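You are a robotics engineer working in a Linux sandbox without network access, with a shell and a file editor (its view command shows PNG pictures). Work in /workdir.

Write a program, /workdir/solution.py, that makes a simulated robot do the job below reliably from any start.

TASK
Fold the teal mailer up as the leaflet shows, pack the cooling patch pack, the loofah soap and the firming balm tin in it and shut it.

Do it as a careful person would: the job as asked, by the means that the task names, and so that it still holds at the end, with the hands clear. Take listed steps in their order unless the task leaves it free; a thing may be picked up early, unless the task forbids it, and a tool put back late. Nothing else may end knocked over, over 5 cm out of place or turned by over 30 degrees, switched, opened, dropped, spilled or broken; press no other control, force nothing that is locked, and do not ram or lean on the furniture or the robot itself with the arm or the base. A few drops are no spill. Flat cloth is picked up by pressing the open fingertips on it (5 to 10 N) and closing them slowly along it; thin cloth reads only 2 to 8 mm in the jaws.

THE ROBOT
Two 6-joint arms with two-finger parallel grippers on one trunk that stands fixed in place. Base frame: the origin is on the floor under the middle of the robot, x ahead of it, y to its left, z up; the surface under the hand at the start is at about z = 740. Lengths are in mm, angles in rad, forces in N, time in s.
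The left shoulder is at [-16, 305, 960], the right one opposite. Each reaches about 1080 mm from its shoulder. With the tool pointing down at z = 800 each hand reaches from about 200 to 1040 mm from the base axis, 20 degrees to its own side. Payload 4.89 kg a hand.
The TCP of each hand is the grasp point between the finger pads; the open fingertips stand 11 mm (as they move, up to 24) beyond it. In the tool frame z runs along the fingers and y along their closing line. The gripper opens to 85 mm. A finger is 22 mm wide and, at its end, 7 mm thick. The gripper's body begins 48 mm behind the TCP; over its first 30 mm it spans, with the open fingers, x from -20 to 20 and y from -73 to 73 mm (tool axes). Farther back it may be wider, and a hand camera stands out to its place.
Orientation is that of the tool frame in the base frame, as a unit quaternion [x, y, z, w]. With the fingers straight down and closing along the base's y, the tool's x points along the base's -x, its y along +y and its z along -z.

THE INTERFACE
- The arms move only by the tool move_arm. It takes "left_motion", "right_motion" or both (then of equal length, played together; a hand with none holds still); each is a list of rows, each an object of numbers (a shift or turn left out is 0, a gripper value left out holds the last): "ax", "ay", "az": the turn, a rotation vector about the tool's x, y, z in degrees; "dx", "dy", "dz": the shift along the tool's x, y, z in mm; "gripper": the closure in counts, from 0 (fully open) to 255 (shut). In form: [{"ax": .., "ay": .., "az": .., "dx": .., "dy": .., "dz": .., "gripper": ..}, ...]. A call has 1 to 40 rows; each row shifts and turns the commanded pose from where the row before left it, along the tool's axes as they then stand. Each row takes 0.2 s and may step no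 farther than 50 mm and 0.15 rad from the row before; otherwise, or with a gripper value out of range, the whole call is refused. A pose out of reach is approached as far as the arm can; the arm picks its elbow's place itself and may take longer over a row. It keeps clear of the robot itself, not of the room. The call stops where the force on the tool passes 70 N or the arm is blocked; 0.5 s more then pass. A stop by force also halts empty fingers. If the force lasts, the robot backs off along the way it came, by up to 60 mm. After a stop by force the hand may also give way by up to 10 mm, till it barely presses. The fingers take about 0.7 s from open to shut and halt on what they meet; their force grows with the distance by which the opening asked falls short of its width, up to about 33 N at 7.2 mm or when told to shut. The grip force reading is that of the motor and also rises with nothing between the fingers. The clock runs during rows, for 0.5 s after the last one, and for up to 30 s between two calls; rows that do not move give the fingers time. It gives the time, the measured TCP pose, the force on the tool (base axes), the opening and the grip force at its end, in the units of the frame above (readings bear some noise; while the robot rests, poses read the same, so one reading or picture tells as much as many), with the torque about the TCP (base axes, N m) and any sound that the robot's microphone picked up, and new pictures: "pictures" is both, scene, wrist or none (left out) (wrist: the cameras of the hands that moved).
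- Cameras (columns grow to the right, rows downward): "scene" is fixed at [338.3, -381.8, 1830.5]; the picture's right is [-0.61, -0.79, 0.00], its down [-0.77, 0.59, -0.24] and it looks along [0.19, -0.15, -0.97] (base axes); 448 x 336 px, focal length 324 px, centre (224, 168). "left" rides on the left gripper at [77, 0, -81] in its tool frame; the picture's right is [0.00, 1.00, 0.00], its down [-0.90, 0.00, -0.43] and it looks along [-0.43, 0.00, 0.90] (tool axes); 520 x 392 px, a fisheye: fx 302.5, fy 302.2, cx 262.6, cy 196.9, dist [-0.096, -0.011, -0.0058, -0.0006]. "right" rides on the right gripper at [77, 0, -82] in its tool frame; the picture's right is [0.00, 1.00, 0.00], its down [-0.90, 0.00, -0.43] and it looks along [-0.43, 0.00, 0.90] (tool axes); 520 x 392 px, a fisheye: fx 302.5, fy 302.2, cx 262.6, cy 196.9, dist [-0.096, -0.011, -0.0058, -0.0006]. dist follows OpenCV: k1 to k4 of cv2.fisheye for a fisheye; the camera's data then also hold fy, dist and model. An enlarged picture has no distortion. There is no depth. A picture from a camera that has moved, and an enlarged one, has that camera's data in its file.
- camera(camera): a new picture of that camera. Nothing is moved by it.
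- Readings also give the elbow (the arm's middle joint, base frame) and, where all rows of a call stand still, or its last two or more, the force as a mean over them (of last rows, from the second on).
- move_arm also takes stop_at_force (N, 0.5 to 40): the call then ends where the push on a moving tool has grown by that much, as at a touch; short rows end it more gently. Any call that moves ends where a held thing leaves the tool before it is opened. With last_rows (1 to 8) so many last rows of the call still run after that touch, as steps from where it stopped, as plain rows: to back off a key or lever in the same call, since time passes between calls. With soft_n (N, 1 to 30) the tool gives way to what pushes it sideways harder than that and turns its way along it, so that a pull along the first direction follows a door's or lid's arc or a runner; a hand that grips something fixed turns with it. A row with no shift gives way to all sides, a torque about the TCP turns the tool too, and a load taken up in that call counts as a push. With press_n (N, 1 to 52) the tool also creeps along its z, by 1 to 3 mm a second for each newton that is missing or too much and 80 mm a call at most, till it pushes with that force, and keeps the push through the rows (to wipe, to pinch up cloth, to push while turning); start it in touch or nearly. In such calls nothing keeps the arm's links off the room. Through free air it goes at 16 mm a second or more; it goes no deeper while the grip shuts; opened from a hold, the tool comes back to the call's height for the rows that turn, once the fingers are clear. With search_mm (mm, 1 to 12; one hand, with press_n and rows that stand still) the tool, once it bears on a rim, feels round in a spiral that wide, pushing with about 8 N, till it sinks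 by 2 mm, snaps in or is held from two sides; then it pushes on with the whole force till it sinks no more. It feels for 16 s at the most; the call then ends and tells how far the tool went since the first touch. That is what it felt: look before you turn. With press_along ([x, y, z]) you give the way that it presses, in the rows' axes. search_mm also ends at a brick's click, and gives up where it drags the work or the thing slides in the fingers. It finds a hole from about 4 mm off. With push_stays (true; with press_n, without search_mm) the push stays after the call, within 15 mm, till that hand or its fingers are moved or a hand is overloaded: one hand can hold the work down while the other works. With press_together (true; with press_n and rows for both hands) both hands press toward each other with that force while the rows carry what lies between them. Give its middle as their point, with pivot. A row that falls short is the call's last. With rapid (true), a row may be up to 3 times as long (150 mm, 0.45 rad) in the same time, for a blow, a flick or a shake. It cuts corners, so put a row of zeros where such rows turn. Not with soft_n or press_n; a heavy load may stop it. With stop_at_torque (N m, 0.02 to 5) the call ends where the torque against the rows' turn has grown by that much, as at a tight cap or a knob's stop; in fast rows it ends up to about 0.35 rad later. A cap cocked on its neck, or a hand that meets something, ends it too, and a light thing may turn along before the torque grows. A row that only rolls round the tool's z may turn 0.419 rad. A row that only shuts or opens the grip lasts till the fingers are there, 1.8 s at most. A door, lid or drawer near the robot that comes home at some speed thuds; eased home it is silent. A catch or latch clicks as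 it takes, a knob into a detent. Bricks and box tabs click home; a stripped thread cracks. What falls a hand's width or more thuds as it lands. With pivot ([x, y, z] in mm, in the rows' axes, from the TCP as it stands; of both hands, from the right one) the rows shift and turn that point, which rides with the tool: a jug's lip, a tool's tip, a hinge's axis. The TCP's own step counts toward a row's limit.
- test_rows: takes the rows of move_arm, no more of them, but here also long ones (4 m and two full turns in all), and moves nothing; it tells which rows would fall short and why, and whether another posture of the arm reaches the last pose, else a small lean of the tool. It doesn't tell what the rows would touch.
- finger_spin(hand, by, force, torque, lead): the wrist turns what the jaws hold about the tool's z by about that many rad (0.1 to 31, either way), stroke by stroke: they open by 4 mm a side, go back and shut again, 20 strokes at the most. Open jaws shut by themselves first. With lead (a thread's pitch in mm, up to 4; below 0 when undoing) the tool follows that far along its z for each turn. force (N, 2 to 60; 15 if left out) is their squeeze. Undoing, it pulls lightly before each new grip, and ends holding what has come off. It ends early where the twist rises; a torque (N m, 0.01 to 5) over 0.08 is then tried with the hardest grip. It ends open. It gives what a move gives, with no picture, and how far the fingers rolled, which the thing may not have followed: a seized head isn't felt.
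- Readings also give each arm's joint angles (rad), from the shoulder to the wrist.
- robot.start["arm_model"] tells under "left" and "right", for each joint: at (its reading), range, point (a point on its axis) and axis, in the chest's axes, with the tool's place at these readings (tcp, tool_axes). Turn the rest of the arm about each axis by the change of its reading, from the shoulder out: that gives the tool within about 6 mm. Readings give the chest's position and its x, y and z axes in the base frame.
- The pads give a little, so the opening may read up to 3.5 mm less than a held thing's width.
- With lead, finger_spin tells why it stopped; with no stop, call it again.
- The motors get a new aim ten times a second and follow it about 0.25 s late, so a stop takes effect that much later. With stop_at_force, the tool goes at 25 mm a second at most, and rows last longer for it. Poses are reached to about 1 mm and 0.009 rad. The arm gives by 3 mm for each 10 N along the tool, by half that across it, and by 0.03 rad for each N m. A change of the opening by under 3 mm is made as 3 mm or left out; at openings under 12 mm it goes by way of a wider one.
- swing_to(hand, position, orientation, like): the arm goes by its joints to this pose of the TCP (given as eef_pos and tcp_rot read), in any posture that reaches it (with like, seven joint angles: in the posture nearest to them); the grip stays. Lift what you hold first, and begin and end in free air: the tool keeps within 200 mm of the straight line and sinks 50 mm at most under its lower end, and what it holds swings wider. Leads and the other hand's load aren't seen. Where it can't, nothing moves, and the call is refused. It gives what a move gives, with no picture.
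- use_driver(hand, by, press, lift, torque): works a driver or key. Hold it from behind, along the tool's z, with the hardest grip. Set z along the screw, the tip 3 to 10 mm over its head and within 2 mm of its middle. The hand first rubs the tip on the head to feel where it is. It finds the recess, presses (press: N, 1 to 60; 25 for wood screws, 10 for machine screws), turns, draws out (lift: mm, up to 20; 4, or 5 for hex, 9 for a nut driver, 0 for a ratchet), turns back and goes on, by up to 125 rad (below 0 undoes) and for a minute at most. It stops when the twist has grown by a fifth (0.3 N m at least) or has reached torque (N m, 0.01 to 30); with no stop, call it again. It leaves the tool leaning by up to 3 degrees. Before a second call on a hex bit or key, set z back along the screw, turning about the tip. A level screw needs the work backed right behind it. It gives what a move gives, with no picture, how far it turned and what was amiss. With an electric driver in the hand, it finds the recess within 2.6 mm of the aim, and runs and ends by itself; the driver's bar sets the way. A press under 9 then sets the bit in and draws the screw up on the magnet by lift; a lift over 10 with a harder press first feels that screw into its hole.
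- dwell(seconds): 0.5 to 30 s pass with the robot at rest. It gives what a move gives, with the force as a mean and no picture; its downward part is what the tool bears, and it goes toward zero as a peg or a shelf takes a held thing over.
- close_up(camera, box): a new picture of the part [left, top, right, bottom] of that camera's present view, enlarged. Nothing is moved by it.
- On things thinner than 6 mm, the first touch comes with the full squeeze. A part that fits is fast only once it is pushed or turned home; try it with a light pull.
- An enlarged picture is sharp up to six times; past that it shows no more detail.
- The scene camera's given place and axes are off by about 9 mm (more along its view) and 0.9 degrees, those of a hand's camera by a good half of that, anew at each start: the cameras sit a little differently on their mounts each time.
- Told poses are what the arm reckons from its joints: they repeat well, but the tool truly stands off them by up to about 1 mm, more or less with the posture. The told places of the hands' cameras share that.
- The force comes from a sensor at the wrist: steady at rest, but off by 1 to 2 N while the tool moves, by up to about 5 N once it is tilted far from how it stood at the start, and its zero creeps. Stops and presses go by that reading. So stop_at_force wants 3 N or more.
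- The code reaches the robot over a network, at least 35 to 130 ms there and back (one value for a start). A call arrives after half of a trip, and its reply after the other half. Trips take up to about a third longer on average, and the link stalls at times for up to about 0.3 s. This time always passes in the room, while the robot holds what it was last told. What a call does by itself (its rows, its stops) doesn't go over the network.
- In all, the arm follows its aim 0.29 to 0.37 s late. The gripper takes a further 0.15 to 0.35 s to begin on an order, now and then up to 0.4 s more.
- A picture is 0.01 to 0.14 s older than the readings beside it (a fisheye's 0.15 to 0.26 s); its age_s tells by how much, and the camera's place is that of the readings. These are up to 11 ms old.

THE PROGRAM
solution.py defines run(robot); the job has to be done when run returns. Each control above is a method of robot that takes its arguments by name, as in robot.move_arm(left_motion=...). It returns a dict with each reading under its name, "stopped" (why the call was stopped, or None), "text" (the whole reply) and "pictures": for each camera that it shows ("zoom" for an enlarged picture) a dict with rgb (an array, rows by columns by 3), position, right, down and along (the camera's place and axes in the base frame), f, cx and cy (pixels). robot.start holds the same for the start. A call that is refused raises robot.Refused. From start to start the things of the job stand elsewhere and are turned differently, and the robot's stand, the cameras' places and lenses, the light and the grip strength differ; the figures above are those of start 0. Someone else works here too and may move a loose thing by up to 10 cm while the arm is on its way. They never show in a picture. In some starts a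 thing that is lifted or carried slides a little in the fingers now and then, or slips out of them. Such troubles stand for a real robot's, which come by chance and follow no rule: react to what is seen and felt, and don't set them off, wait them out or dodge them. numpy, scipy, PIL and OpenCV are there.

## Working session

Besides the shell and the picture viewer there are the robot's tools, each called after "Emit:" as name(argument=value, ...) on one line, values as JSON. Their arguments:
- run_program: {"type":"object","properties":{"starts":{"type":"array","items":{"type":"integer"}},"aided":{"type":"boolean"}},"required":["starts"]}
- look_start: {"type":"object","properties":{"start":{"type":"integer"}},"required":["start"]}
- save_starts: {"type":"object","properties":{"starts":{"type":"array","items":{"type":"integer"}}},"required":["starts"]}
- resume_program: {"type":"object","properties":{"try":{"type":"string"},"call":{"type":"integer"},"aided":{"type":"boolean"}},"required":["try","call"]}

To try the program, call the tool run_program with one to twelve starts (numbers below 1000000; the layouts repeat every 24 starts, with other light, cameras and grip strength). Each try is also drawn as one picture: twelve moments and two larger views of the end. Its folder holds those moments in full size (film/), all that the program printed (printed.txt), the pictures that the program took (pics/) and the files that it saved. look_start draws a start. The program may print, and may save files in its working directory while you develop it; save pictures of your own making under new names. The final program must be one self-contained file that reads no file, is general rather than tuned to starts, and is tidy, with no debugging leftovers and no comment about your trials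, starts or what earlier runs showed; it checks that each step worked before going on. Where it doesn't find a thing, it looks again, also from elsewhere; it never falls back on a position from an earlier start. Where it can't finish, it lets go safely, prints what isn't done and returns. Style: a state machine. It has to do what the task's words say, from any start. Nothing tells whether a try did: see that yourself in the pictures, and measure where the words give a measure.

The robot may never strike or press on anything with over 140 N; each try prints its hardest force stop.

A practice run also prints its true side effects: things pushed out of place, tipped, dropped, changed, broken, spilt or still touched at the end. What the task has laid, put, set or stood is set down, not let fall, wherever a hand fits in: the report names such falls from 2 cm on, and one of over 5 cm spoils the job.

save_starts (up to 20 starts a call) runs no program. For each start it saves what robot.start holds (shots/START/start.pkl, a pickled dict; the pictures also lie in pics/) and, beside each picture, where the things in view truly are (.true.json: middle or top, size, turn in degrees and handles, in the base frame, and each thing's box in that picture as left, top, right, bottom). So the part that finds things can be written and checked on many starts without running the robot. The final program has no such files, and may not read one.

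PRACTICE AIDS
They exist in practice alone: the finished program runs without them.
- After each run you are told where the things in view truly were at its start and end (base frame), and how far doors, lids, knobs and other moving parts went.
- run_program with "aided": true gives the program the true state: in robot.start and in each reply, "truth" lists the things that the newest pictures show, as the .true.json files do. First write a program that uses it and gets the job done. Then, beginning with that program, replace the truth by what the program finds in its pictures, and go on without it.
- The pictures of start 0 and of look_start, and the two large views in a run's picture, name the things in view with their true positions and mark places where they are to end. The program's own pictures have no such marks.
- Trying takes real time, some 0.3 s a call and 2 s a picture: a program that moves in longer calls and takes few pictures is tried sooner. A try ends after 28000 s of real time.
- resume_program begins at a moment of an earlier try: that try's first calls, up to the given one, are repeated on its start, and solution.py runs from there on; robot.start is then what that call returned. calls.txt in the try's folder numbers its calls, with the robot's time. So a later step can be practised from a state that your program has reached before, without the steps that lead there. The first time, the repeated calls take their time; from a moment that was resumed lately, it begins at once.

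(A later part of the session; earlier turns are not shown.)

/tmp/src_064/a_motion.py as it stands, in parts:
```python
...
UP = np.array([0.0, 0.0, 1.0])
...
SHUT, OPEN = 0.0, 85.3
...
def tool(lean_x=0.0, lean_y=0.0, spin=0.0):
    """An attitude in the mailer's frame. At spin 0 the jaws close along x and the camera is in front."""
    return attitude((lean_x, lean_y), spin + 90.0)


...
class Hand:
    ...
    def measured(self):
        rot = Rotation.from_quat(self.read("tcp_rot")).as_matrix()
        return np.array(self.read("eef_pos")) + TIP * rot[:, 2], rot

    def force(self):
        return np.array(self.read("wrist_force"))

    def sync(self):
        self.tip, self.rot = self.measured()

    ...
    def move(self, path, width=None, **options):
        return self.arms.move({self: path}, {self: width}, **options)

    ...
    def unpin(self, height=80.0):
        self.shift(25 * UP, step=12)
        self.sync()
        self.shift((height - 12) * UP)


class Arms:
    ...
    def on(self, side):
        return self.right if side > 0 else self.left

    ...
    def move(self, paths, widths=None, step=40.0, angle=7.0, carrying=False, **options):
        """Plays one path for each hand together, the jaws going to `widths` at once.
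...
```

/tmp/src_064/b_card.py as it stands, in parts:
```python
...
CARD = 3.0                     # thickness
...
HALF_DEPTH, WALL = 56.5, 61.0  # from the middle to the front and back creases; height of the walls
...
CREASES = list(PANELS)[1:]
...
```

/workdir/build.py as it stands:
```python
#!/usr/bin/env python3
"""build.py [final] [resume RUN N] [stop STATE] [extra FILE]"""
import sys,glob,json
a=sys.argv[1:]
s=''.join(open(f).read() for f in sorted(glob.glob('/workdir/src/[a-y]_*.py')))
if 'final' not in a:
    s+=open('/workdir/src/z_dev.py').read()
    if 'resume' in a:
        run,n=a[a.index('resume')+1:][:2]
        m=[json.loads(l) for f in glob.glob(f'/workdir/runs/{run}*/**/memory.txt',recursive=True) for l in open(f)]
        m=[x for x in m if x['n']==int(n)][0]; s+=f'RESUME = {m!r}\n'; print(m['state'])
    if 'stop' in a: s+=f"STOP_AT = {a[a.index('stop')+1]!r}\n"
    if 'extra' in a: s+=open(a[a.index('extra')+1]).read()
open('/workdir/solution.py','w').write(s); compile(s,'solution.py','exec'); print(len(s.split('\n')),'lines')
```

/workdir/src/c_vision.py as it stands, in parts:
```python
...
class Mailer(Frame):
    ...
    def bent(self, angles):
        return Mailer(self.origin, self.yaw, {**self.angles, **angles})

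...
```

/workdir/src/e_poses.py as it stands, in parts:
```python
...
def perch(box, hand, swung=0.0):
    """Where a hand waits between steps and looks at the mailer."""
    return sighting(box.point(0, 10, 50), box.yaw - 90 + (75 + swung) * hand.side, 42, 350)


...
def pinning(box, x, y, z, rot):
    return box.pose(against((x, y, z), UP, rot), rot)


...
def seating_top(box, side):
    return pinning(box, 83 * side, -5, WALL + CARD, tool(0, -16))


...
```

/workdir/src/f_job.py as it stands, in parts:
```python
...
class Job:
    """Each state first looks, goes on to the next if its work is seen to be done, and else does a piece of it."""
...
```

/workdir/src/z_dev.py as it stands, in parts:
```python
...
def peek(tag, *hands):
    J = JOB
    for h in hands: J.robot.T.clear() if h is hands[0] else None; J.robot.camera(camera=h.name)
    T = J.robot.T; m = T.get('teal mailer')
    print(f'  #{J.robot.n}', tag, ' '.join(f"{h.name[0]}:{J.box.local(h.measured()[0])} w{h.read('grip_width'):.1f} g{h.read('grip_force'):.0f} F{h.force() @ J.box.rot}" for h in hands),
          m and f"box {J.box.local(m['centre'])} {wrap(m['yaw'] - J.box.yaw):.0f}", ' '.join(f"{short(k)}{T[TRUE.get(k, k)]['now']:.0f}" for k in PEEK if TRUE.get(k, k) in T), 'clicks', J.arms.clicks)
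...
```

```bash
cd /workdir; cat src/e_poses.py; cat src/b_card.py
```

```text
# ---------------------------------------------------------------- poses of the hands
# A pose is (place of the shut fingertips, attitude), perhaps with the jaws' opening.
LID_HINGE = np.array([0, HALF_DEPTH + 1, WALL + HINGE_Z])
ANY_LEAN = (-34, 54)           # of a hand that takes a good from the table, toward its own shoulder
OVERHANG_DEPTH = 72.0          # from the table's edge to the base's middle while the front wall sticks out


def drawn_back(pose, by):
    return pose[0] - by * pose[1][:, 2], pose[1]


def shifted(pose, frame, by):
    return pose[0] + frame.rot @ by, pose[1]


def reach_of_tips(width):
    """How far the fingertips stand behind their shut place at this opening."""
    return 57 * (1 - np.sqrt(1 - (max(width / 2 - 5, 0) / 57) ** 2))


def upright(angle):
    """The vertical, tipped toward the mailer's front by this angle."""
    return np.array([0, -sin(angle), cos(angle)])


def at_rest(hand):
    return np.array([410.0, hand.axis[1] - 130 * hand.side, 1000.0]), attitude(), OPEN


def sighting(target, azimuth, tilt, distance):
    """The hand's camera looks at a target from `tilt` off the vertical toward `azimuth`, past the open fingers."""
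    away = np.array([cos(azimuth), sin(azimuth), 0])
    rot = attitude(away[:2] * (tilt - 17.5), azimuth + 180)
    return target + distance * (sin(tilt) * away + cos(tilt) * UP) + rot @ (-77, 0, 81 + TIP), rot, OPEN


def easy_sighting(hand, target, distance, swung=0.0):
    """The steepest sighting that the arm reaches with ease, or None."""
    azimuth = np.angle(flat(hand.axis) - flat(target), deg=True) + swung
    poses = [sighting(target, azimuth, tilt, distance) for tilt in (18, 26, 34, 42, 50)]
    return next((pose for pose in poses if hand.ease(*pose) > 5), None)


def perch(box, hand, swung=0.0):
    """Where a hand waits between steps and looks at the mailer."""
    return sighting(box.point(0, 10, 50), box.yaw - 90 + (75 + swung) * hand.side, 42, 350)


def over_box(box):
    return sighting(box.point(0, 0, 20), box.yaw - 90, 21, 245)


def beside(box, side):
    return box.pose((230 * side, -30, 175), tool(25 * side, 0, 30 * side))


def pinning(box, x, y, z, rot):
    return box.pose(against((x, y, z), UP, rot), rot)


def on_base(box):
    return pinning(box, 25, -15, CARD, tool(20, -10))


def behind_front(box):
    return pinning(box, -15, 30, CARD, tool(28, 5, 90))


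def on_side(box, side, x=135):
    return pinning(box, x * side, 0, CARD, tool(np.interp(x, (135, 165), (38, 22)) * side, 5, 90 * side))


def on_wall_top(box, side):
    return pinning(box, 99 * side, -5, WALL + CARD, tool(22 * side, 0, 90 * side))


def seating_top(box, side):
    return pinning(box, 83 * side, -5, WALL + CARD, tool(0, -16))


def on_overhang(box):
    return box.pose((28, -HALF_DEPTH - WALL + 4.5, CARD), tool(0, 0, 90))


def behind_lid(box, angle):
    """The left finger bears the lid by its flap, at this angle round the back crease."""
    along, outward = np.array([0, cos(angle), sin(angle)]), np.array([0, sin(angle), -cos(angle)])
    lean, spin = (np.interp(angle, (45, 120), v) for v in ((56, 42), (90, 55)))
    return box.pose(np.array([-60, HALF_DEPTH, HINGE_Z]) + 200 * along + 14 * outward, tool(-lean, 0, spin))


def behind_wall(box, angle, radius=54.0):
    """The left finger on the outer face of the back wall."""
    rot = tool(-22, 25, 80)
    along, outward = np.array([0, cos(angle), sin(angle)]), np.array([0, sin(angle), -cos(angle)])
    return box.pose(against(np.array([10, HALF_DEPTH, HINGE_Z]) + radius * along + HINGE_Z * outward, outward, rot), rot)


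def under_front(box, angle, lean=20.0):
    """The left finger carries the front wall round its crease; at first the wall's edge rides on the finger's side."""
    along, outward = np.array([0, -cos(angle), sin(angle)]), np.array([0, -sin(angle), -cos(angle)])
    edge = np.array([-32, -HALF_DEPTH, HINGE_Z]) + WALL * along + HINGE_Z * outward
    corner = edge - 17 * (upright(lean) if angle < 90 - lean else along)
    return box.pose(corner - TIP_HALF[0] * upright(lean - 90) - 2 * outward, tool(0, -lean, 180))


def on_front_wall(box, side, angle, x=30.0, lean=25.0, lift=0.0):
    """A hand grips the front wall, which stands at this angle."""
    tip = np.array([x * side, -HALF_DEPTH, HINGE_Z + lift]) + 26 * upright(90 - angle)
    return box.pose(tip, turn((1, 0, 0), 90 - angle) @ tool(lean * side, 0, 90 * side))


def on_ear(box, side, end, angle, clear=0.0):
    """A finger on the outer face of an ear (end: -1 front, 1 back) folded by this angle."""
    rot, wall = tool(45 * side, 0, 90 * side), box.angles["back wall" if end > 0 else "front wall"]
    along, outward = np.array([side * cos(angle), -end * sin(angle), 0]), np.array([side * sin(angle), end * cos(angle), 0])
    touch = np.array([EAR_X * side, end * (HALF_DEPTH + 18 * cos(wall)), 18]) + 35 * along + (HINGE_Z + clear) * outward
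    return box.pose(against(touch, outward, rot), rot)


def under_side(box, side, angle):
    """A finger bears a side's three panels, at this angle round their first crease."""
    lean, spin, y = (np.interp(angle, (15, 45, 100), v) for v in ((55, 55, 30), (-90, -90, 0), (-36, -25, -12)))
    x, z = np.array([SIDE_X, HINGE_Z]) + 108 * np.array([cos(angle), sin(angle)]) + 12 * np.array([sin(angle), -cos(angle)])
    return box.pose((x * side, y, max(z, 13)), tool(lean * side, 0, spin * side))


def over_side(box, side, angle):
    """The finger bends the inner wall in by this angle over the upright outer wall."""
    x, z = SIDE_X - 50 * sin(angle) + 9 * cos(angle), WALL + HINGE_Z + 50 * cos(angle) + 4 * sin(angle)
    return box.pose((x * side, -12, z), tool((30 - angle / 4) * side))


def astride_side(box, side, x, z, width):
    """The jaws stand astride a side, the inner pad's end at (x, z)."""
    rot = tool(0, -25)
    return *box.pose(np.array([(x + width / 2) * side, -8 - z / 4, z]) + reach_of_tips(width) * rot[:, 2], rot), width


def pressing_top(box, side, z):
    """The other hand's fingertips, from across the box, on the top of a side."""
    return box.pose((91 * side, 22, z), tool(-33 * side, -5))


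def at_flap(box, side, y, z):
    return box.pose((0, y, z), tool(30 * side))


def on_wing(box, side, angle, clear=0.0):
    """A finger on the outer face of a wing folded by this angle."""
    rot, lid = tool(45 * side), turn((1, 0, 0), box.angles["lid"])
    along, outward = lid @ (side * cos(angle), -sin(angle), 0), lid @ (side * sin(angle), cos(angle), 0)
    touch = LID_HINGE + lid @ (WING_X * side, 0, 65) + 35 * along + (HINGE_Z + clear) * outward
    return box.pose(against(touch, outward, rot), rot)


def on_flap(box, lid, flap, out):
    """The left hand grips the flap, `out` from its crease."""
    return box.pose(LID_HINGE + LID * upright(lid) + out * upright(lid + flap), tool(0, -lid - flap, -90))


def astride_flap(box, lid, flap, lean, out, slack=0.0):
    """The left jaws stand astride the flap's crease: one pad on the lid, one on the flap, `out` from the crease."""
    crease, rot = LID_HINGE + LID * upright(lid), tool(0, -lean, -90)
    front = crease + out * upright(lid + flap) + HINGE_Z * upright(lid + flap - 90)
    across, normal = upright(lean - 90), upright(lid - 90)
    width = ((crease - front) @ normal + HINGE_Z + slack) / (across @ normal)
    return *box.pose(front + across * width / 2 + reach_of_tips(width) * rot[:, 2], rot), width


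def tucking_flap(box, lid):
    """Astride the flap as the lid comes down to this angle: bent so that its edge passes behind the front wall."""
    return astride_flap(box, lid, np.interp(lid, (0, 50, 62, 70), (105, 116, 116, 109)), lid / 3,
                        np.interp(lid, (55, 70), (35, 31)), np.interp(lid, (10, 45), (0, -3)))


def on_lid(box, lid, lean, width, deep=0.0):
    """The rear one of the open left fingers on the lid."""
    rot = tool(0, -lean, -90)
    touch = LID_HINGE + 80 * upright(lid) + (HINGE_Z - deep) * upright(lid - 90)
    return *box.pose(touch - upright(lean - 90) * width / 2 + reach_of_tips(width) * rot[:, 2], rot), width


def eyeing(frame, lean):
    """Where a hand looks at a good before it takes it."""
    return *drawn_back(frame.pose((0, 0, 10), tool(0, -lean)), 90), OPEN


def grasp_of(good, hand, leans=ANY_LEAN):
    """A frame at a good with y pointing away from the arm, the lean at which the arm best reaches it, and its ease."""
    away = np.angle(flat(good.place.origin) - flat(hand.axis), deg=True)
    frame = Frame(good.place.origin, away - 90 + (0 if good.is_round else wrap(good.place.yaw - away, 180)))
    eases = {lean: min(hand.ease(*eyeing(frame, lean)), hand.ease(*frame.pose((0, 0, 12), tool(0, -lean))))
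             for lean in range(leans[0], leans[1] + 1, 4)}
    lean = max(eases, key=lambda lean: min(eases[lean], 20) - abs(lean - 10) / 3)
    return frame, lean, eases[lean]


def room(poses):
    """The least margin that these poses (hand, pose) leave."""
    return min(hand.ease(*pose) for hand, pose in poses)


def edge_station(arms):
    """Where the blank lies, its front wall over the table's edge, while both long walls are folded."""
    table = arms.table

    def merit(box):
        left = [shifted(behind_lid(box, 10), box, (-100, 0, 10)), behind_lid(box, 60), behind_lid(box, 135),
                under_front(box, 0), behind_wall(box, 68), perch(box, arms.left), beside(box, -1)]
        right = [on_overhang(box), on_base(box), on_side(box, 1, 165), perch(box, arms.right)]
        poses = [(arms.left, pose) for pose in left] + [(arms.right, pose) for pose in right]
        x = table.local(box.origin)[0]
        return min(room(poses), 2 * (x - 120), 100) + x / 1000

    return max((Mailer(table.point(x, OVERHANG_DEPTH, 0), table.yaw) for x in range(130, 800, 10)), key=merit)


def work_station(arms, first):
    """Where both hands get at the mailer from its sides; as near its first station as may be."""
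    table = arms.table

    def merit(box):
        pins = min(table.local(box.point(135 * side, 0, 0))[:2].min() for side in (-1, 1))
        corners = min(table.local(box.point(SIDE_X * side, -HALF_DEPTH, 0))[:2].min() for side in (-1, 1))
        poses = [(hand, pose) for hand in arms.both for pose in (
            shifted(under_side(box, hand.side, 8), box, (45 * hand.side, 0, 0)),
            pressing_top(box, -hand.side, 85), on_ear(box, hand.side, -1, 0), over_box(box),
            drawn_back(on_ear(box, hand.side, 1, 0, 16), 90), drawn_back(on_wing(box, hand.side, 0, 18), 70))]
        poses.append((arms.left, at_flap(box, -1, 130, 265)))
        trunk = on_flap(box, -18, 90, 14)
        margin = min(room(poses), 2 * pins - 20, 2 * corners - 20, drawn_back(trunk, WRIST)[0][0] - 220, 65)
        return margin - np.linalg.norm(box.origin - first.origin) / 30 - abs(box.yaw - first.yaw) / 5

    x, walls = table.local(first.origin)[0], {"front wall": 80, "back wall": 80}
    return max((Mailer(table.point(x + along, depth, 0), table.yaw + turned, walls) for along in range(-40, 161, 20)
                for depth in range(100, 261, 20) for turned in range(-40, 1, 8)), key=merit)


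# ---------------------------------------------------------------- the mailer
# Its frame: origin on the table under the middle of the base, y toward the lid, x to the right.
CARD = 3.0                     # thickness
HINGE_Z = CARD / 2
HALF_DEPTH, WALL = 56.5, 61.0  # from the middle to the front and back creases; height of the walls
SIDE_X, EAR_X, WING_X = 93.2, 90.0, 82.0   # from the middle to the creases of the sides, the ears and the wings
LID = 110.0
SIDES = {"left": -1, "right": 1}


def mirrored(half):
    return half + [(-x, y) for x, y in half[::-1] if x]


def cut_panels():
    """name: (the panel it hangs on, a point of its crease, the way it extends from there, its flat outline)."""
    panels = {
        "base": (None, (0, 0), (0, 1), mirrored([(SIDE_X, -56.5), (SIDE_X, 56.5)])),
        "front wall": ("base", (0, -56.5), (0, -1),
                       mirrored([(0, -107.5), (7, -110.4), (10, -117.5), (91, -117.5), (91, -56.5)])),
        "back wall": ("base", (0, 56.5), (0, 1), mirrored([(91, 56.5), (91, 117.5)])),
        "lid": ("back wall", (0, 117.5), (0, 1), mirrored([(83, 117.5), (83, 227.5)])),
        "flap": ("lid", (0, 227.5), (0, 1),
                 mirrored([(77.5, 227.5), (77.5, 262), (75.5, 272), (71, 278), (64, 282.3), (55, 283.5)]))}
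    ear = [(90, 59.8), (138, 59.8), (142.3, 63.5), (142.3, 100), (118, 114), (90, 116)]
    for side, s in SIDES.items():
        own = {
            "front ear": ("front wall", EAR_X, [(x, -y) for x, y in ear]),
            "back ear": ("back wall", EAR_X, ear),
            "wing": ("lid", WING_X, [(82, 120), (96, 124.5), (107.7, 133.5), (122.7, 150), (134.2, 166.8),
                                     (134.2, 203.5), (82, 221)]),
            "outer wall": ("base", SIDE_X, [(SIDE_X, -58.3), (154.3, -58.3), (154.3, 58.3), (SIDE_X, 58.3)]),
            "wall top": (f"{side} outer wall", 154.3, [(154.3, -56), (161, -56), (161, 56), (154.3, 56)]),
            "inner wall": (f"{side} wall top", 161, [(161, -55.5), (220, -51.7), (220, 51.7), (161, 55.5)])}
        for name, (parent, crease, outline) in own.items():
            panels[f"{side} {name}"] = (parent, (s * crease, 0), (s, 0), [(s * x, y) for x, y in outline])
    return panels


PANELS = cut_panels()
CREASES = list(PANELS)[1:]
OUTLINES = {name: np.array(panel[3], float) for name, panel in PANELS.items()}


def folded(angles):
    """Each panel's turn and shift in the mailer's frame, for these crease angles."""
    poses = {"base": (np.eye(3), np.zeros(3))}
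    for name in CREASES:
        parent, crease, way, _ = PANELS[name]
        (rot, shift), crease = poses[parent], np.array([*crease, HINGE_Z])
        fold = turn((way[1], -way[0], 0), angles[name])
        poses[name] = rot @ fold, shift + rot @ (crease - fold @ crease)
    return poses


def rim(outline, spacing=7.0):
    """Points along an outline, and the outward normal at each."""
    points, normals = [], []
    outward = np.sign(cv2.contourArea(outline.astype(np.float32), oriented=True))
    for a, b in zip(outline, np.roll(outline, -1, axis=0)):
        length = np.linalg.norm(b - a)
        count = max(1, round(length / spacing))
        points += [a + (b - a) * (k + 0.5) / count for k in range(count)]
        normals += [outward * np.array([b[1] - a[1], a[0] - b[0]]) / length] * count
    return np.array(points), np.array(normals)


def subdivided(outline, spacing=20.0):
    return np.array([a + (b - a) * t for a, b in zip(outline, np.roll(outline, -1, axis=0))
                     for t in span(0, 1, spacing / np.linalg.norm(b - a))])


def at_height(points, z):
    return np.column_stack([points, np.broadcast_to(z, len(points))])


def flat_blank(cell, size):
    """A picture of the flat blank, its origin in the middle."""
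    picture = np.zeros((size, size), np.uint8)
    for outline in OUTLINES.values():
        cv2.fillPoly(picture, [np.round(16 * (outline / cell + size // 2)).astype(np.int32)], 1, shift=4)
    return picture


RIMS = {name: rim(OUTLINES[name]) for name in CREASES}
RIMS.update({f"{side} outer wall": [part[s * RIMS[f"{side} outer wall"][1][:, 0] < 0.5] for part in RIMS[f"{side} outer wall"]]
             for side, s in SIDES.items()})      # their upper creases are hidden by the walls' tops
FACES = {name: subdivided(outline) for name, outline in OUTLINES.items()}
```

```bash
cd /workdir; grep -n -A2 "def seating_top" /tmp/src_064/e_poses.py; grep -h "seat" runs/065_start*/log.txt runs/06[23]_start*/log.txt | cut -c1-260; ls runs | tail -25
```

```text
78:def seating_top(box, side):
79-    return pinning(box, 89 * side, -5, WALL + CARD, tool(0, -16))
80-
  #222 before seat l:[-116.3  -27.1  246.2] w84.8 g0 F[ 0.1 -0.8 -0.2] r:[117.5 -29.8 250.8] w84.8 g0 F[ 0.3 -0.7  0.7] box [ 0.4 -0.7  1. ] -0 LWT84 LIW96 RWT88 clicks 2
  #234 after seat l:[-229.4  -29.7  175.7] w0.0 g25 F[ 0.  -0.7 -0.2] r:[229.8 -29.9 175.6] w0.0 g27 F[-0.3 -0.5  0.5] box [-3.2 -3.   1. ] -1 LWT94 LIW86 RWT89 RIW90 clicks 2
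  #250 before seat l:[-116.2  -26.   246.3] w84.7 g0 F[-0.2 -0.2  0. ] r:[117.  -26.  250.9] w85.1 g0 F[2.4 0.9 0.3] box [-0.6  0.5  1. ] 1 LWT94 LIW86 RWT90 clicks 2
  #262 after seat l:[-229.5  -29.4  175.4] w0.0 g33 F[-0.1 -0.6  0.1] r:[230.1 -30.8 175.4] w0.0 g35 F[2.2 0.6 0.8] box [-23.5  -0.7   1. ] -1 LWT94 LIW85 RWT90 RIW89 clicks 2
  #215 before seat l:[-115.7  -26.7  246.5] w85.2 g0 F[-1.8  0.9 -0.6] r:[116.8 -28.4 246.3] w85.2 g0 F[ 0.2 -0.1 -0.4] box [0.8 0.1 1. ] 0 LWT94 RWT84 RIW96 clicks 2
  #227 after seat l:[-229.7  -30.2  175.9] w0.0 g19 F[-1.5  1.3 -0.4] r:[230.  -30.1 176. ] w0.0 g18 F[-0.5 -0.1 -0.3] box [-11.6  -1.6   2. ] 0 LWT95 LIW85 RWT84 RIW96 clicks 2
  #210 before seat l:[-115.5  -26.3  246.6] w84.6 g0 F[-0.5 -0.  -2. ] r:[116.5 -25.4 249. ] w85.0 g0 F[-2.3 -0.9  0.8] box [-0.3 -0.   2. ] 0 LWT95 LIW85 RWT84 RIW95 clicks 2
  #222 after seat l:[-230.3  -29.3  175.1] w0.0 g30 F[-0.1  0.2 -1.6] r:[229.1 -29.7 175.6] w0.0 g30 F[-2.2 -0.7  1. ] box [-4.3 -0.1  1. ] 0 LWT94 LIW86 RWT86 RIW93 clicks 2
  #224 before seat l:[-116.9  -26.7  246.1] w85.2 g0 F[ 0.8 -1.2 -0.3] r:[116.3 -26.5 250.9] w84.8 g0 F[ 1.2 -2.3  0.4] box [-0.2 -0.8  1. ] -0 LWT88 LIW92 RWT84 clicks 2
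  #236 after seat l:[-229.7  -29.7  176. ] w0.0 g26 F[-0.1  0.1  0.4] r:[231.1 -30.5 174.5] w0.0 g27 F[ 1.3 -2.2  0.8] box [-3.7 -1.6  1. ] -0 LWT93 LIW86 RWT84 RIW95 clicks 2
  #225 before seat l:[-118.2  -26.2  246.3] w85.2 g0 F[-0.3 -0.4  0. ] r:[116.2 -28.8 249.3] w85.2 g0 F[-0.8  0.1  0. ] box [-0.5  0.7  1. ] -0 LWT93 LIW86 RWT82 RIW98 clicks 2
  #237 after seat l:[-228.8  -29.9  176.3] w0.0 g19 F[-0.5 -0.3  0. ] r:[229.5 -30.6 176. ] w0.0 g16 F[-1.  -0.5  0.3] box [-4.1 -0.1  1. ] -1 LWT93 LIW86 RWT91 RIW89 clicks 2
  #224 before seat l:[-116.1  -26.5  246.4] w85.2 g0 F[-1.8 -0.5  1. ] r:[116.8 -28.7 249.5] w84.8 g0 F[-0.5  0.1  0.4] box [-0.4 -0.7  1. ] 0 LWT89 LIW90 RWT80 RIW99 clicks 2
  #236 after seat l:[-229.6  -29.8  176.3] w0.0 g32 F[-2.4 -0.5  0.7] r:[230.  -30.2 175.5] w0.0 g31 F[-1.2 -0.7  0.2] box [-3.9 -1.5  1. ] -1 LWT93 LIW86 RWT84 RIW96 clicks 2
058_start51
059_start51
060_start51
061_start47
062_start47
063_start43
064_start120
064_start121
064_start122
064_start123
064_start124
064_start125
064_start126
064_start127
064_start128
064_start129
064_start130
064_start131
065_start116
065_start120
065_start125
065_start126
065_start127
065_start128
065_start130
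```

```bash
cd /workdir; grep '"SIDES"' runs/065_start125/memory.txt | cut -c1-60; cat > /tmp/x1.py <<'EOF'
def seat2(s, box):
    s.fast = {crease: 89.5 for crease in CREASES if "wall" in crease or "ear" in crease}
    s.box = box.bent(s.fast)
    for hand in s.arms.both[::-1]:
        other = s.arms.on(-hand.side)
        pose = seating_top(box, hand.side)
        hand.move([(pose[0] + 70 * UP, pose[1]), (pose[0] + 6 * UP, None)], SHUT)
        peek('above', other, hand)
        hand.sync()
        hand.move([(hand.tip, None)] * 5, press_n=25, push_stays=True, press_along=[float(v) for v in -UP @ hand.rot])
        hand.tip[2] = hand.measured()[0][2] - 0.3 * hand.force()[2]
        peek('pinned', other, hand)
        s.robot.close_up(camera=other.name, box=[160, 100, 400, 280])
        hand.unpin()
        peek('unpinned', other, hand)
        hand.move([perch(box, hand)])
Job.seat_sides = seat2
EOF
./build.py resume 065_start125 208 stop PACK extra /tmp/x1.py
```

```text
{"state": "SIDES", "n": 158, "mounts": {"scene": [0.0, 0.0, 
{"state": "SIDES", "n": 183, "mounts": {"scene": [0.0, 0.0, 
{"state": "SIDES", "n": 210, "mounts": {"scene": [0.0, 0.0, Traceback (most recent call last):
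  File "/workdir/./build.py", line 11, in <module>
    m=[x for x in m if x['n']==int(n)][0]; s+=f'RESUME = {m!r}\n'; print(m['state'])
      ~~~~~~~~~~~~~~~~~~~~~~~~~~~~~~~~^^^
IndexError: list index out of range
```

```bash
cd /workdir; ./build.py resume 065_start125 210 stop PACK extra /tmp/x1.py
```

```text
SIDES
1823 lines
```

Emit:
resume_program(try="065_start125", call=210, aided=true)

```text
start 125: the program ran to its end; ended at 563 s after 31 calls; force stops 0; side effects: none; picture: runs/066_start125/film.png
truly, at the start (base frame, mm): teal mailer middle [716.0, -102.0, 741.0], turned -31.0 degrees; cooling patch pack middle [667.0, 309.0, 749.0], turned 125.0 degrees; teal mailer inside top [718.0, -99.0, 743.0], turned -31.0 degrees; loofah soap middle [408.0, 146.0, 750.0], turned -165.0 degrees; firming balm tin middle [907.0, -301.0, 749.0], turned -60.0 degrees; teal mailer front wall middle [671.0, -176.0, 741.0], turned to 0.0 degrees (shut 90.0, open 0.0); wiring chart middle [768.0, 457.0, 873.0], turned 135.0 degrees; teal mailer left front ear middle [574.0, -116.0, 741.0], turned to -0.0 degrees (shut 90.0, open 0.0); teal mailer right front ear middle [770.0, -235.0, 741.0], turned to -0.0 degrees (shut 90.0, open 0.0); teal mailer left outer wall middle [610.0, -38.0, 741.0], turned to -0.0 degrees (shut 90.0, open 0.0); teal mailer left lid wing middle [716.0, 100.0, 741.0], turned to 0.0 degrees (shut 90.0, open 0.0); teal mailer left wall top middle [581.0, -21.0, 741.0], turned to 0.0 degrees (shut 90.0, open 0.0); teal mailer left inner wall middle [552.0, -4.0, 741.0], turned to 0.0 degrees (shut 90.0, open 0.0); teal mailer right outer wall middle [822.0, -166.0, 741.0], turned to -0.0 degrees (shut 90.0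, open 0.0); teal mailer tuck flap middle [847.0, 116.0, 741.0], turned to -0.0 degrees (shut 90.0, open 0.0); teal mailer right wall top middle [851.0, -184.0, 741.0], turned to 0.0 degrees (shut 90.0, open 0.0)
truly, at the end (base frame, mm): teal mailer middle [673.0, -13.0, 742.0], turned -69.0 degrees; cooling patch pack middle [620.0, 329.0, 749.0], turned 125.0 degrees; teal mailer inside top [676.0, -12.0, 743.0], turned -69.0 degrees; loofah soap middle [506.0, 426.0, 750.0], turned -179.0 degrees; firming balm tin middle [907.0, -301.0, 749.0], turned -60.0 degrees; teal mailer tuck flap middle [730.0, 9.0, 939.0], turned to 1.2 degrees (shut 90.0, open 0.0); teal mailer right lid wing middle [766.0, -89.0, 858.0], turned to -1.4 degrees (shut 90.0, open 0.0); teal mailer left lid wing middle [690.0, 106.0, 858.0], turned to 0.1 degrees (shut 90.0, open 0.0); teal mailer right wall top middle [705.0, -97.0, 802.0], turned to 94.9 degrees (shut 90.0, open 0.0); teal mailer left wall top middle [640.0, 71.0, 802.0], turned to 93.7 degrees (shut 90.0, open 0.0); teal mailer lid middle [728.0, 8.0, 857.0], turned to -1.4 degrees (shut 90.0, open 0.0); teal mailer right outer wall middle [706.0, -100.0, 772.0], turned to 89.6 degrees (shut 90.0, open 0.0); teal mailer right front ear middle [675.0, -109.0, 771.0], turned to 89.5 degrees (shut 90.0, open 0.0); teal mailer right inner wall middle [704.0, -94.0, 772.0], turned to 85.5 degrees (shut 90.0, open 0.0); teal mailer left outer wall middle [639.0, 74.0, 772.0], turned to 89.6 degrees (shut 90.0, open 0.0); teal mailer left front ear middle [610.0, 59.0, 771.0], turned to 89.5 degrees (shut 90.0, open 0.0)
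truly, parts that move: teal mailer front wall turns from 90 (shut) to 0 (open) degrees: 0 at the start, -3.2 to 137.4 on the way, 89.3 at the end; teal mailer left front ear turns from 90 (shut) to 0 (open) degrees: -0 at the start, -5.3 to 138.2 on the way, 89.5 at the end; teal mailer right front ear turns from 90 (shut) to 0 (open) degrees: -0 at the start, -5.3 to 140.6 on the way, 89.5 at the end; teal mailer left outer wall turns from 90 (shut) to 0 (open) degrees: -0 at the start, -0 to 90.4 on the way, 89.6 at the end; teal mailer left lid wing turns from 90 (shut) to 0 (open) degrees: 0 at the start, 0 to 0.1 on the way, 0.1 at the end; teal mailer left wall top turns from 90 (shut) to 0 (open) degrees: 0 at the start, 0 to 99.1 on the way, 93.7 at the end; teal mailer left inner wall turns from 90 (shut) to 0 (open) degrees: 0 at the start, 0 to 100 on the way, 85.6 at the end; teal mailer right outer wall turns from 90 (shut) to 0 (open) degrees: -0 at the start, -0 to 90.4 on the way, 89.6 at the end
```

```bash
cd /workdir; cat runs/066_start125/log.txt 2>/dev/null || find runs/066_start125 -type f | head -50
```

```text
#210 t=534 SIDES
  #213 see at [670.5  -9.3] -69.2 n=256 0.73 err [-0.8 -0.2] -0.2 FW88/89 BW86 LFE86/90 LBE85/90 LOW91/90 LWT90/94 LIW90/86 RFE82/90 RBE82 ROW89/90 RWT89/84 RIW90/96
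  #215 before seat l:[-115.8  -28.1  247.1] w85.2 g0 F[-1.9  1.  -0.6] r:[116.8 -28.9 246.6] w85.2 g0 F[ 0.3 -0.1 -0.5] box [0.8 0.2 1. ] 0 LWT94 RWT84 RIW96 clicks 0
  #218 above l:[-115.8  -28.1  247. ] w85.2 g0 F[-1.7  1.2 -0.3] r:[82.6 -4.3 73. ] w0.0 g18 F[-0.6 -0.3  0.9] box [0.8 0.2 1. ] 0 LWT94 RWT84 RIW96 clicks 0
  #221 pinned l:[-116.   -28.5  247.2] w85.2 g0 F[-1.8  1.1 -0.5] r:[82.2 -4.6 59.7] w0.0 g19 F[-2.3 -5.2 19.9] box [4.  0.1 2. ] 0 LWT94 RWT95 RIW86 clicks 0
  #226 unpinned l:[-115.7  -27.9  246.8] w85.2 g0 F[-1.9  1.2 -0.6] r:[ 83.   -4.4 141. ] w0.0 g19 F[-0.2  0.3  0.1] box [4.4 1.  2. ] 0 RWT95 RIW86 clicks 0
  #230 above r:[116.8 -21.7 246.3] w85.2 g0 F[-0.3 -0.2 -0.6] l:[-82.9  -4.3  73.5] w0.0 g18 F[-0.6 -0.3  1.1] box [4.4 1.  2. ] 0 LWT94 LIW86 clicks 0
  #233 pinned r:[116.6 -22.2 246.7] w85.2 g0 F[-0.1 -0.4 -0.3] l:[-82.1  -4.2  65.9] w0.0 g13 F[-2.8 -2.8 24.2] box [4.4 1.  2. ] 0 LWT94 LIW86 clicks 0
  #238 unpinned r:[116.8 -21.8 246.2] w85.2 g0 F[-0.5 -0.7 -0.3] l:[-83.1  -4.3 147.2] w0.0 g18 F[-0.3 -0.5  0.2] box [4.4 1.  2. ] 0 LWT94 LIW86 clicks 0
  #241 after seat l:[-117.   -21.5  247. ] w85.2 g0 F[-1.7  0.4 -0.3] r:[116.7 -21.7 246.3] w85.2 g0 F[-0.  -0.3 -0.6] box [4.4 1.  2. ] 0 LWT94 RWT95 RIW86 clicks 0
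cpu 2
```

```bash
cd /workdir; cat >> /tmp/x1.py <<'EOF'
def seating_top(box, side):
    return pinning(box, 87 * side, -5, WALL + CARD, tool(-4 * side, -16))
EOF
sed -i '/close_up/d' /tmp/x1.py
./build.py resume 065_start125 210 stop PACK extra /tmp/x1.py
```

```text
SIDES
1824 lines
```

Emit:
resume_program(try="065_start125", call=210, aided=true)

```text
start 125: the program ran to its end; ended at 563 s after 29 calls; force stops 0; side effects: none; picture: runs/067_start125/film.png
truly, at the start (base frame, mm): teal mailer middle [716.0, -102.0, 741.0], turned -31.0 degrees; cooling patch pack middle [667.0, 309.0, 749.0], turned 125.0 degrees; teal mailer inside top [718.0, -99.0, 743.0], turned -31.0 degrees; loofah soap middle [408.0, 146.0, 750.0], turned -165.0 degrees; firming balm tin middle [907.0, -301.0, 749.0], turned -60.0 degrees; teal mailer front wall middle [671.0, -176.0, 741.0], turned to 0.0 degrees (shut 90.0, open 0.0); wiring chart middle [768.0, 457.0, 873.0], turned 135.0 degrees; teal mailer left front ear middle [574.0, -116.0, 741.0], turned to -0.0 degrees (shut 90.0, open 0.0); teal mailer right front ear middle [770.0, -235.0, 741.0], turned to -0.0 degrees (shut 90.0, open 0.0); teal mailer left outer wall middle [610.0, -38.0, 741.0], turned to -0.0 degrees (shut 90.0, open 0.0); teal mailer left lid wing middle [716.0, 100.0, 741.0], turned to 0.0 degrees (shut 90.0, open 0.0); teal mailer left wall top middle [581.0, -21.0, 741.0], turned to 0.0 degrees (shut 90.0, open 0.0); teal mailer left inner wall middle [552.0, -4.0, 741.0], turned to 0.0 degrees (shut 90.0, open 0.0); teal mailer right outer wall middle [822.0, -166.0, 741.0], turned to -0.0 degrees (shut 90.0, open 0.0); teal mailer tuck flap middle [847.0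, 116.0, 741.0], turned to -0.0 degrees (shut 90.0, open 0.0); teal mailer right wall top middle [851.0, -184.0, 741.0], turned to 0.0 degrees (shut 90.0, open 0.0)
truly, at the end (base frame, mm): teal mailer middle [672.0, -12.0, 741.0], turned -69.0 degrees; cooling patch pack middle [620.0, 329.0, 749.0], turned 125.0 degrees; teal mailer inside top [676.0, -11.0, 743.0], turned -69.0 degrees; loofah soap middle [506.0, 426.0, 750.0], turned -179.0 degrees; firming balm tin middle [907.0, -301.0, 749.0], turned -60.0 degrees; teal mailer tuck flap middle [730.0, 10.0, 939.0], turned to 1.2 degrees (shut 90.0, open 0.0); teal mailer right lid wing middle [766.0, -88.0, 858.0], turned to -1.4 degrees (shut 90.0, open 0.0); teal mailer left lid wing middle [690.0, 107.0, 858.0], turned to 0.1 degrees (shut 90.0, open 0.0); teal mailer right wall top middle [704.0, -97.0, 802.0], turned to 93.7 degrees (shut 90.0, open 0.0); teal mailer left wall top middle [640.0, 72.0, 802.0], turned to 93.7 degrees (shut 90.0, open 0.0); teal mailer lid middle [728.0, 9.0, 857.0], turned to -1.5 degrees (shut 90.0, open 0.0); teal mailer right outer wall middle [705.0, -100.0, 772.0], turned to 89.6 degrees (shut 90.0, open 0.0); teal mailer right front ear middle [674.0, -108.0, 771.0], turned to 89.5 degrees (shut 90.0, open 0.0); teal mailer right inner wall middle [703.0, -93.0, 772.0], turned to 85.6 degrees (shut 90.0, open 0.0); teal mailer left outer wall middle [639.0, 75.0, 772.0], turned to 89.6 degrees (shut 90.0, open 0.0); teal mailer left front ear middle [610.0, 60.0, 771.0], turned to 89.5 degrees (shut 90.0, open 0.0)
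truly, parts that move: teal mailer front wall turns from 90 (shut) to 0 (open) degrees: 0 at the start, 0 to 89.3 on the way, 89.3 at the end; teal mailer left front ear turns from 90 (shut) to 0 (open) degrees: -0 at the start, -0 to 90.1 on the way, 89.5 at the end; teal mailer right front ear turns from 90 (shut) to 0 (open) degrees: -0 at the start, -0 to 89.5 on the way, 89.5 at the end; teal mailer left outer wall turns from 90 (shut) to 0 (open) degrees: -0 at the start, -0 to 90.4 on the way, 89.6 at the end; teal mailer left lid wing turns from 90 (shut) to 0 (open) degrees: 0 at the start, 0 to 0.1 on the way, 0.1 at the end; teal mailer left wall top turns from 90 (shut) to 0 (open) degrees: 0 at the start, 0 to 93.7 on the way, 93.7 at the end; teal mailer left inner wall turns from 90 (shut) to 0 (open) degrees: 0 at the start, 0 to 85.6 on the way, 85.6 at the end; teal mailer right outer wall turns from 90 (shut) to 0 (open) degrees: -0 at the start, -0 to 89.6 on the way, 89.6 at the end
```

```bash
cd /workdir; cat runs/067_start125/log.txt
```

```text
#210 t=534 SIDES
  #213 see at [670.6  -9.3] -69.2 n=256 0.74 err [-0.8 -0.2] -0.2 FW88/89 BW86 LFE86/90 LBE85 LOW90/90 LWT89/94 LIW90/86 RFE82/90 RBE82 ROW88/90 RWT89/84 RIW90/96
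  #215 before seat l:[-115.8  -28.1  247.1] w85.2 g0 F[-1.9  1.  -0.6] r:[116.7 -28.9 246.6] w85.2 g0 F[ 0.3 -0.1 -0.5] box [0.8 0.2 1. ] 0 LWT94 RWT84 RIW96 clicks 0
  #218 above l:[-115.8  -28.1  246.9] w85.2 g0 F[-1.5  1.2 -0.5] r:[86.5 -4.4 73.5] w0.0 g18 F[-1.1 -0.1  1.2] box [0.8 0.2 1. ] 0 LWT94 RWT84 RIW96 clicks 0
  #221 pinned l:[-116.1  -28.5  247.2] w85.2 g0 F[-1.8  1.3 -0.2] r:[85.7 -3.9 64.4] w0.0 g19 F[-2.7 -3.5 21.6] box [2.1 0.7 2. ] 0 LWT94 RWT92 RIW89 clicks 0
  #225 unpinned l:[-115.7  -28.1  246.9] w85.2 g0 F[-1.8  0.7 -0.3] r:[ 86.6  -4.3 145.5] w0.0 g19 F[-0.6  0.2  0.4] box [3.  0.4 1. ] 0 LWT94 RWT94 RIW86 clicks 0
  #229 above r:[116.8 -21.2 245.5] w85.2 g0 F[-0.5 -0.2 -0.6] l:[-87.2  -4.7  73.7] w0.0 g18 F[-0.2 -0.6  1.6] box [3.  0.4 1. ] 0 LWT94 LIW86 RWT94 clicks 0
  #232 pinned r:[116.6 -21.8 245.9] w85.2 g0 F[-0.2 -0.  -0.9] l:[-86.2  -4.3  66.1] w0.0 g13 F[-5.5 -3.5 25. ] box [3.  0.4 1. ] 0 LWT94 LIW86 RWT94 clicks 0
  #236 unpinned r:[116.7 -21.3 245.4] w85.2 g0 F[-0.6  0.1 -0.5] l:[-86.9  -4.4 147.7] w0.0 g18 F[-0.2 -0.3  0.1] box [3.  0.4 1. ] 0 LWT94 LIW86 RWT94 clicks 0
  #239 after seat l:[-116.7  -20.8  246.5] w85.2 g0 F[-1.7  0.3 -0.3] r:[116.8 -21.3 245.5] w85.2 g0 F[-0.4 -0.4 -0.6] box [3.  0.4 1. ] 0 LWT94 RWT94 RIW86 clicks 0
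cpu 1
```

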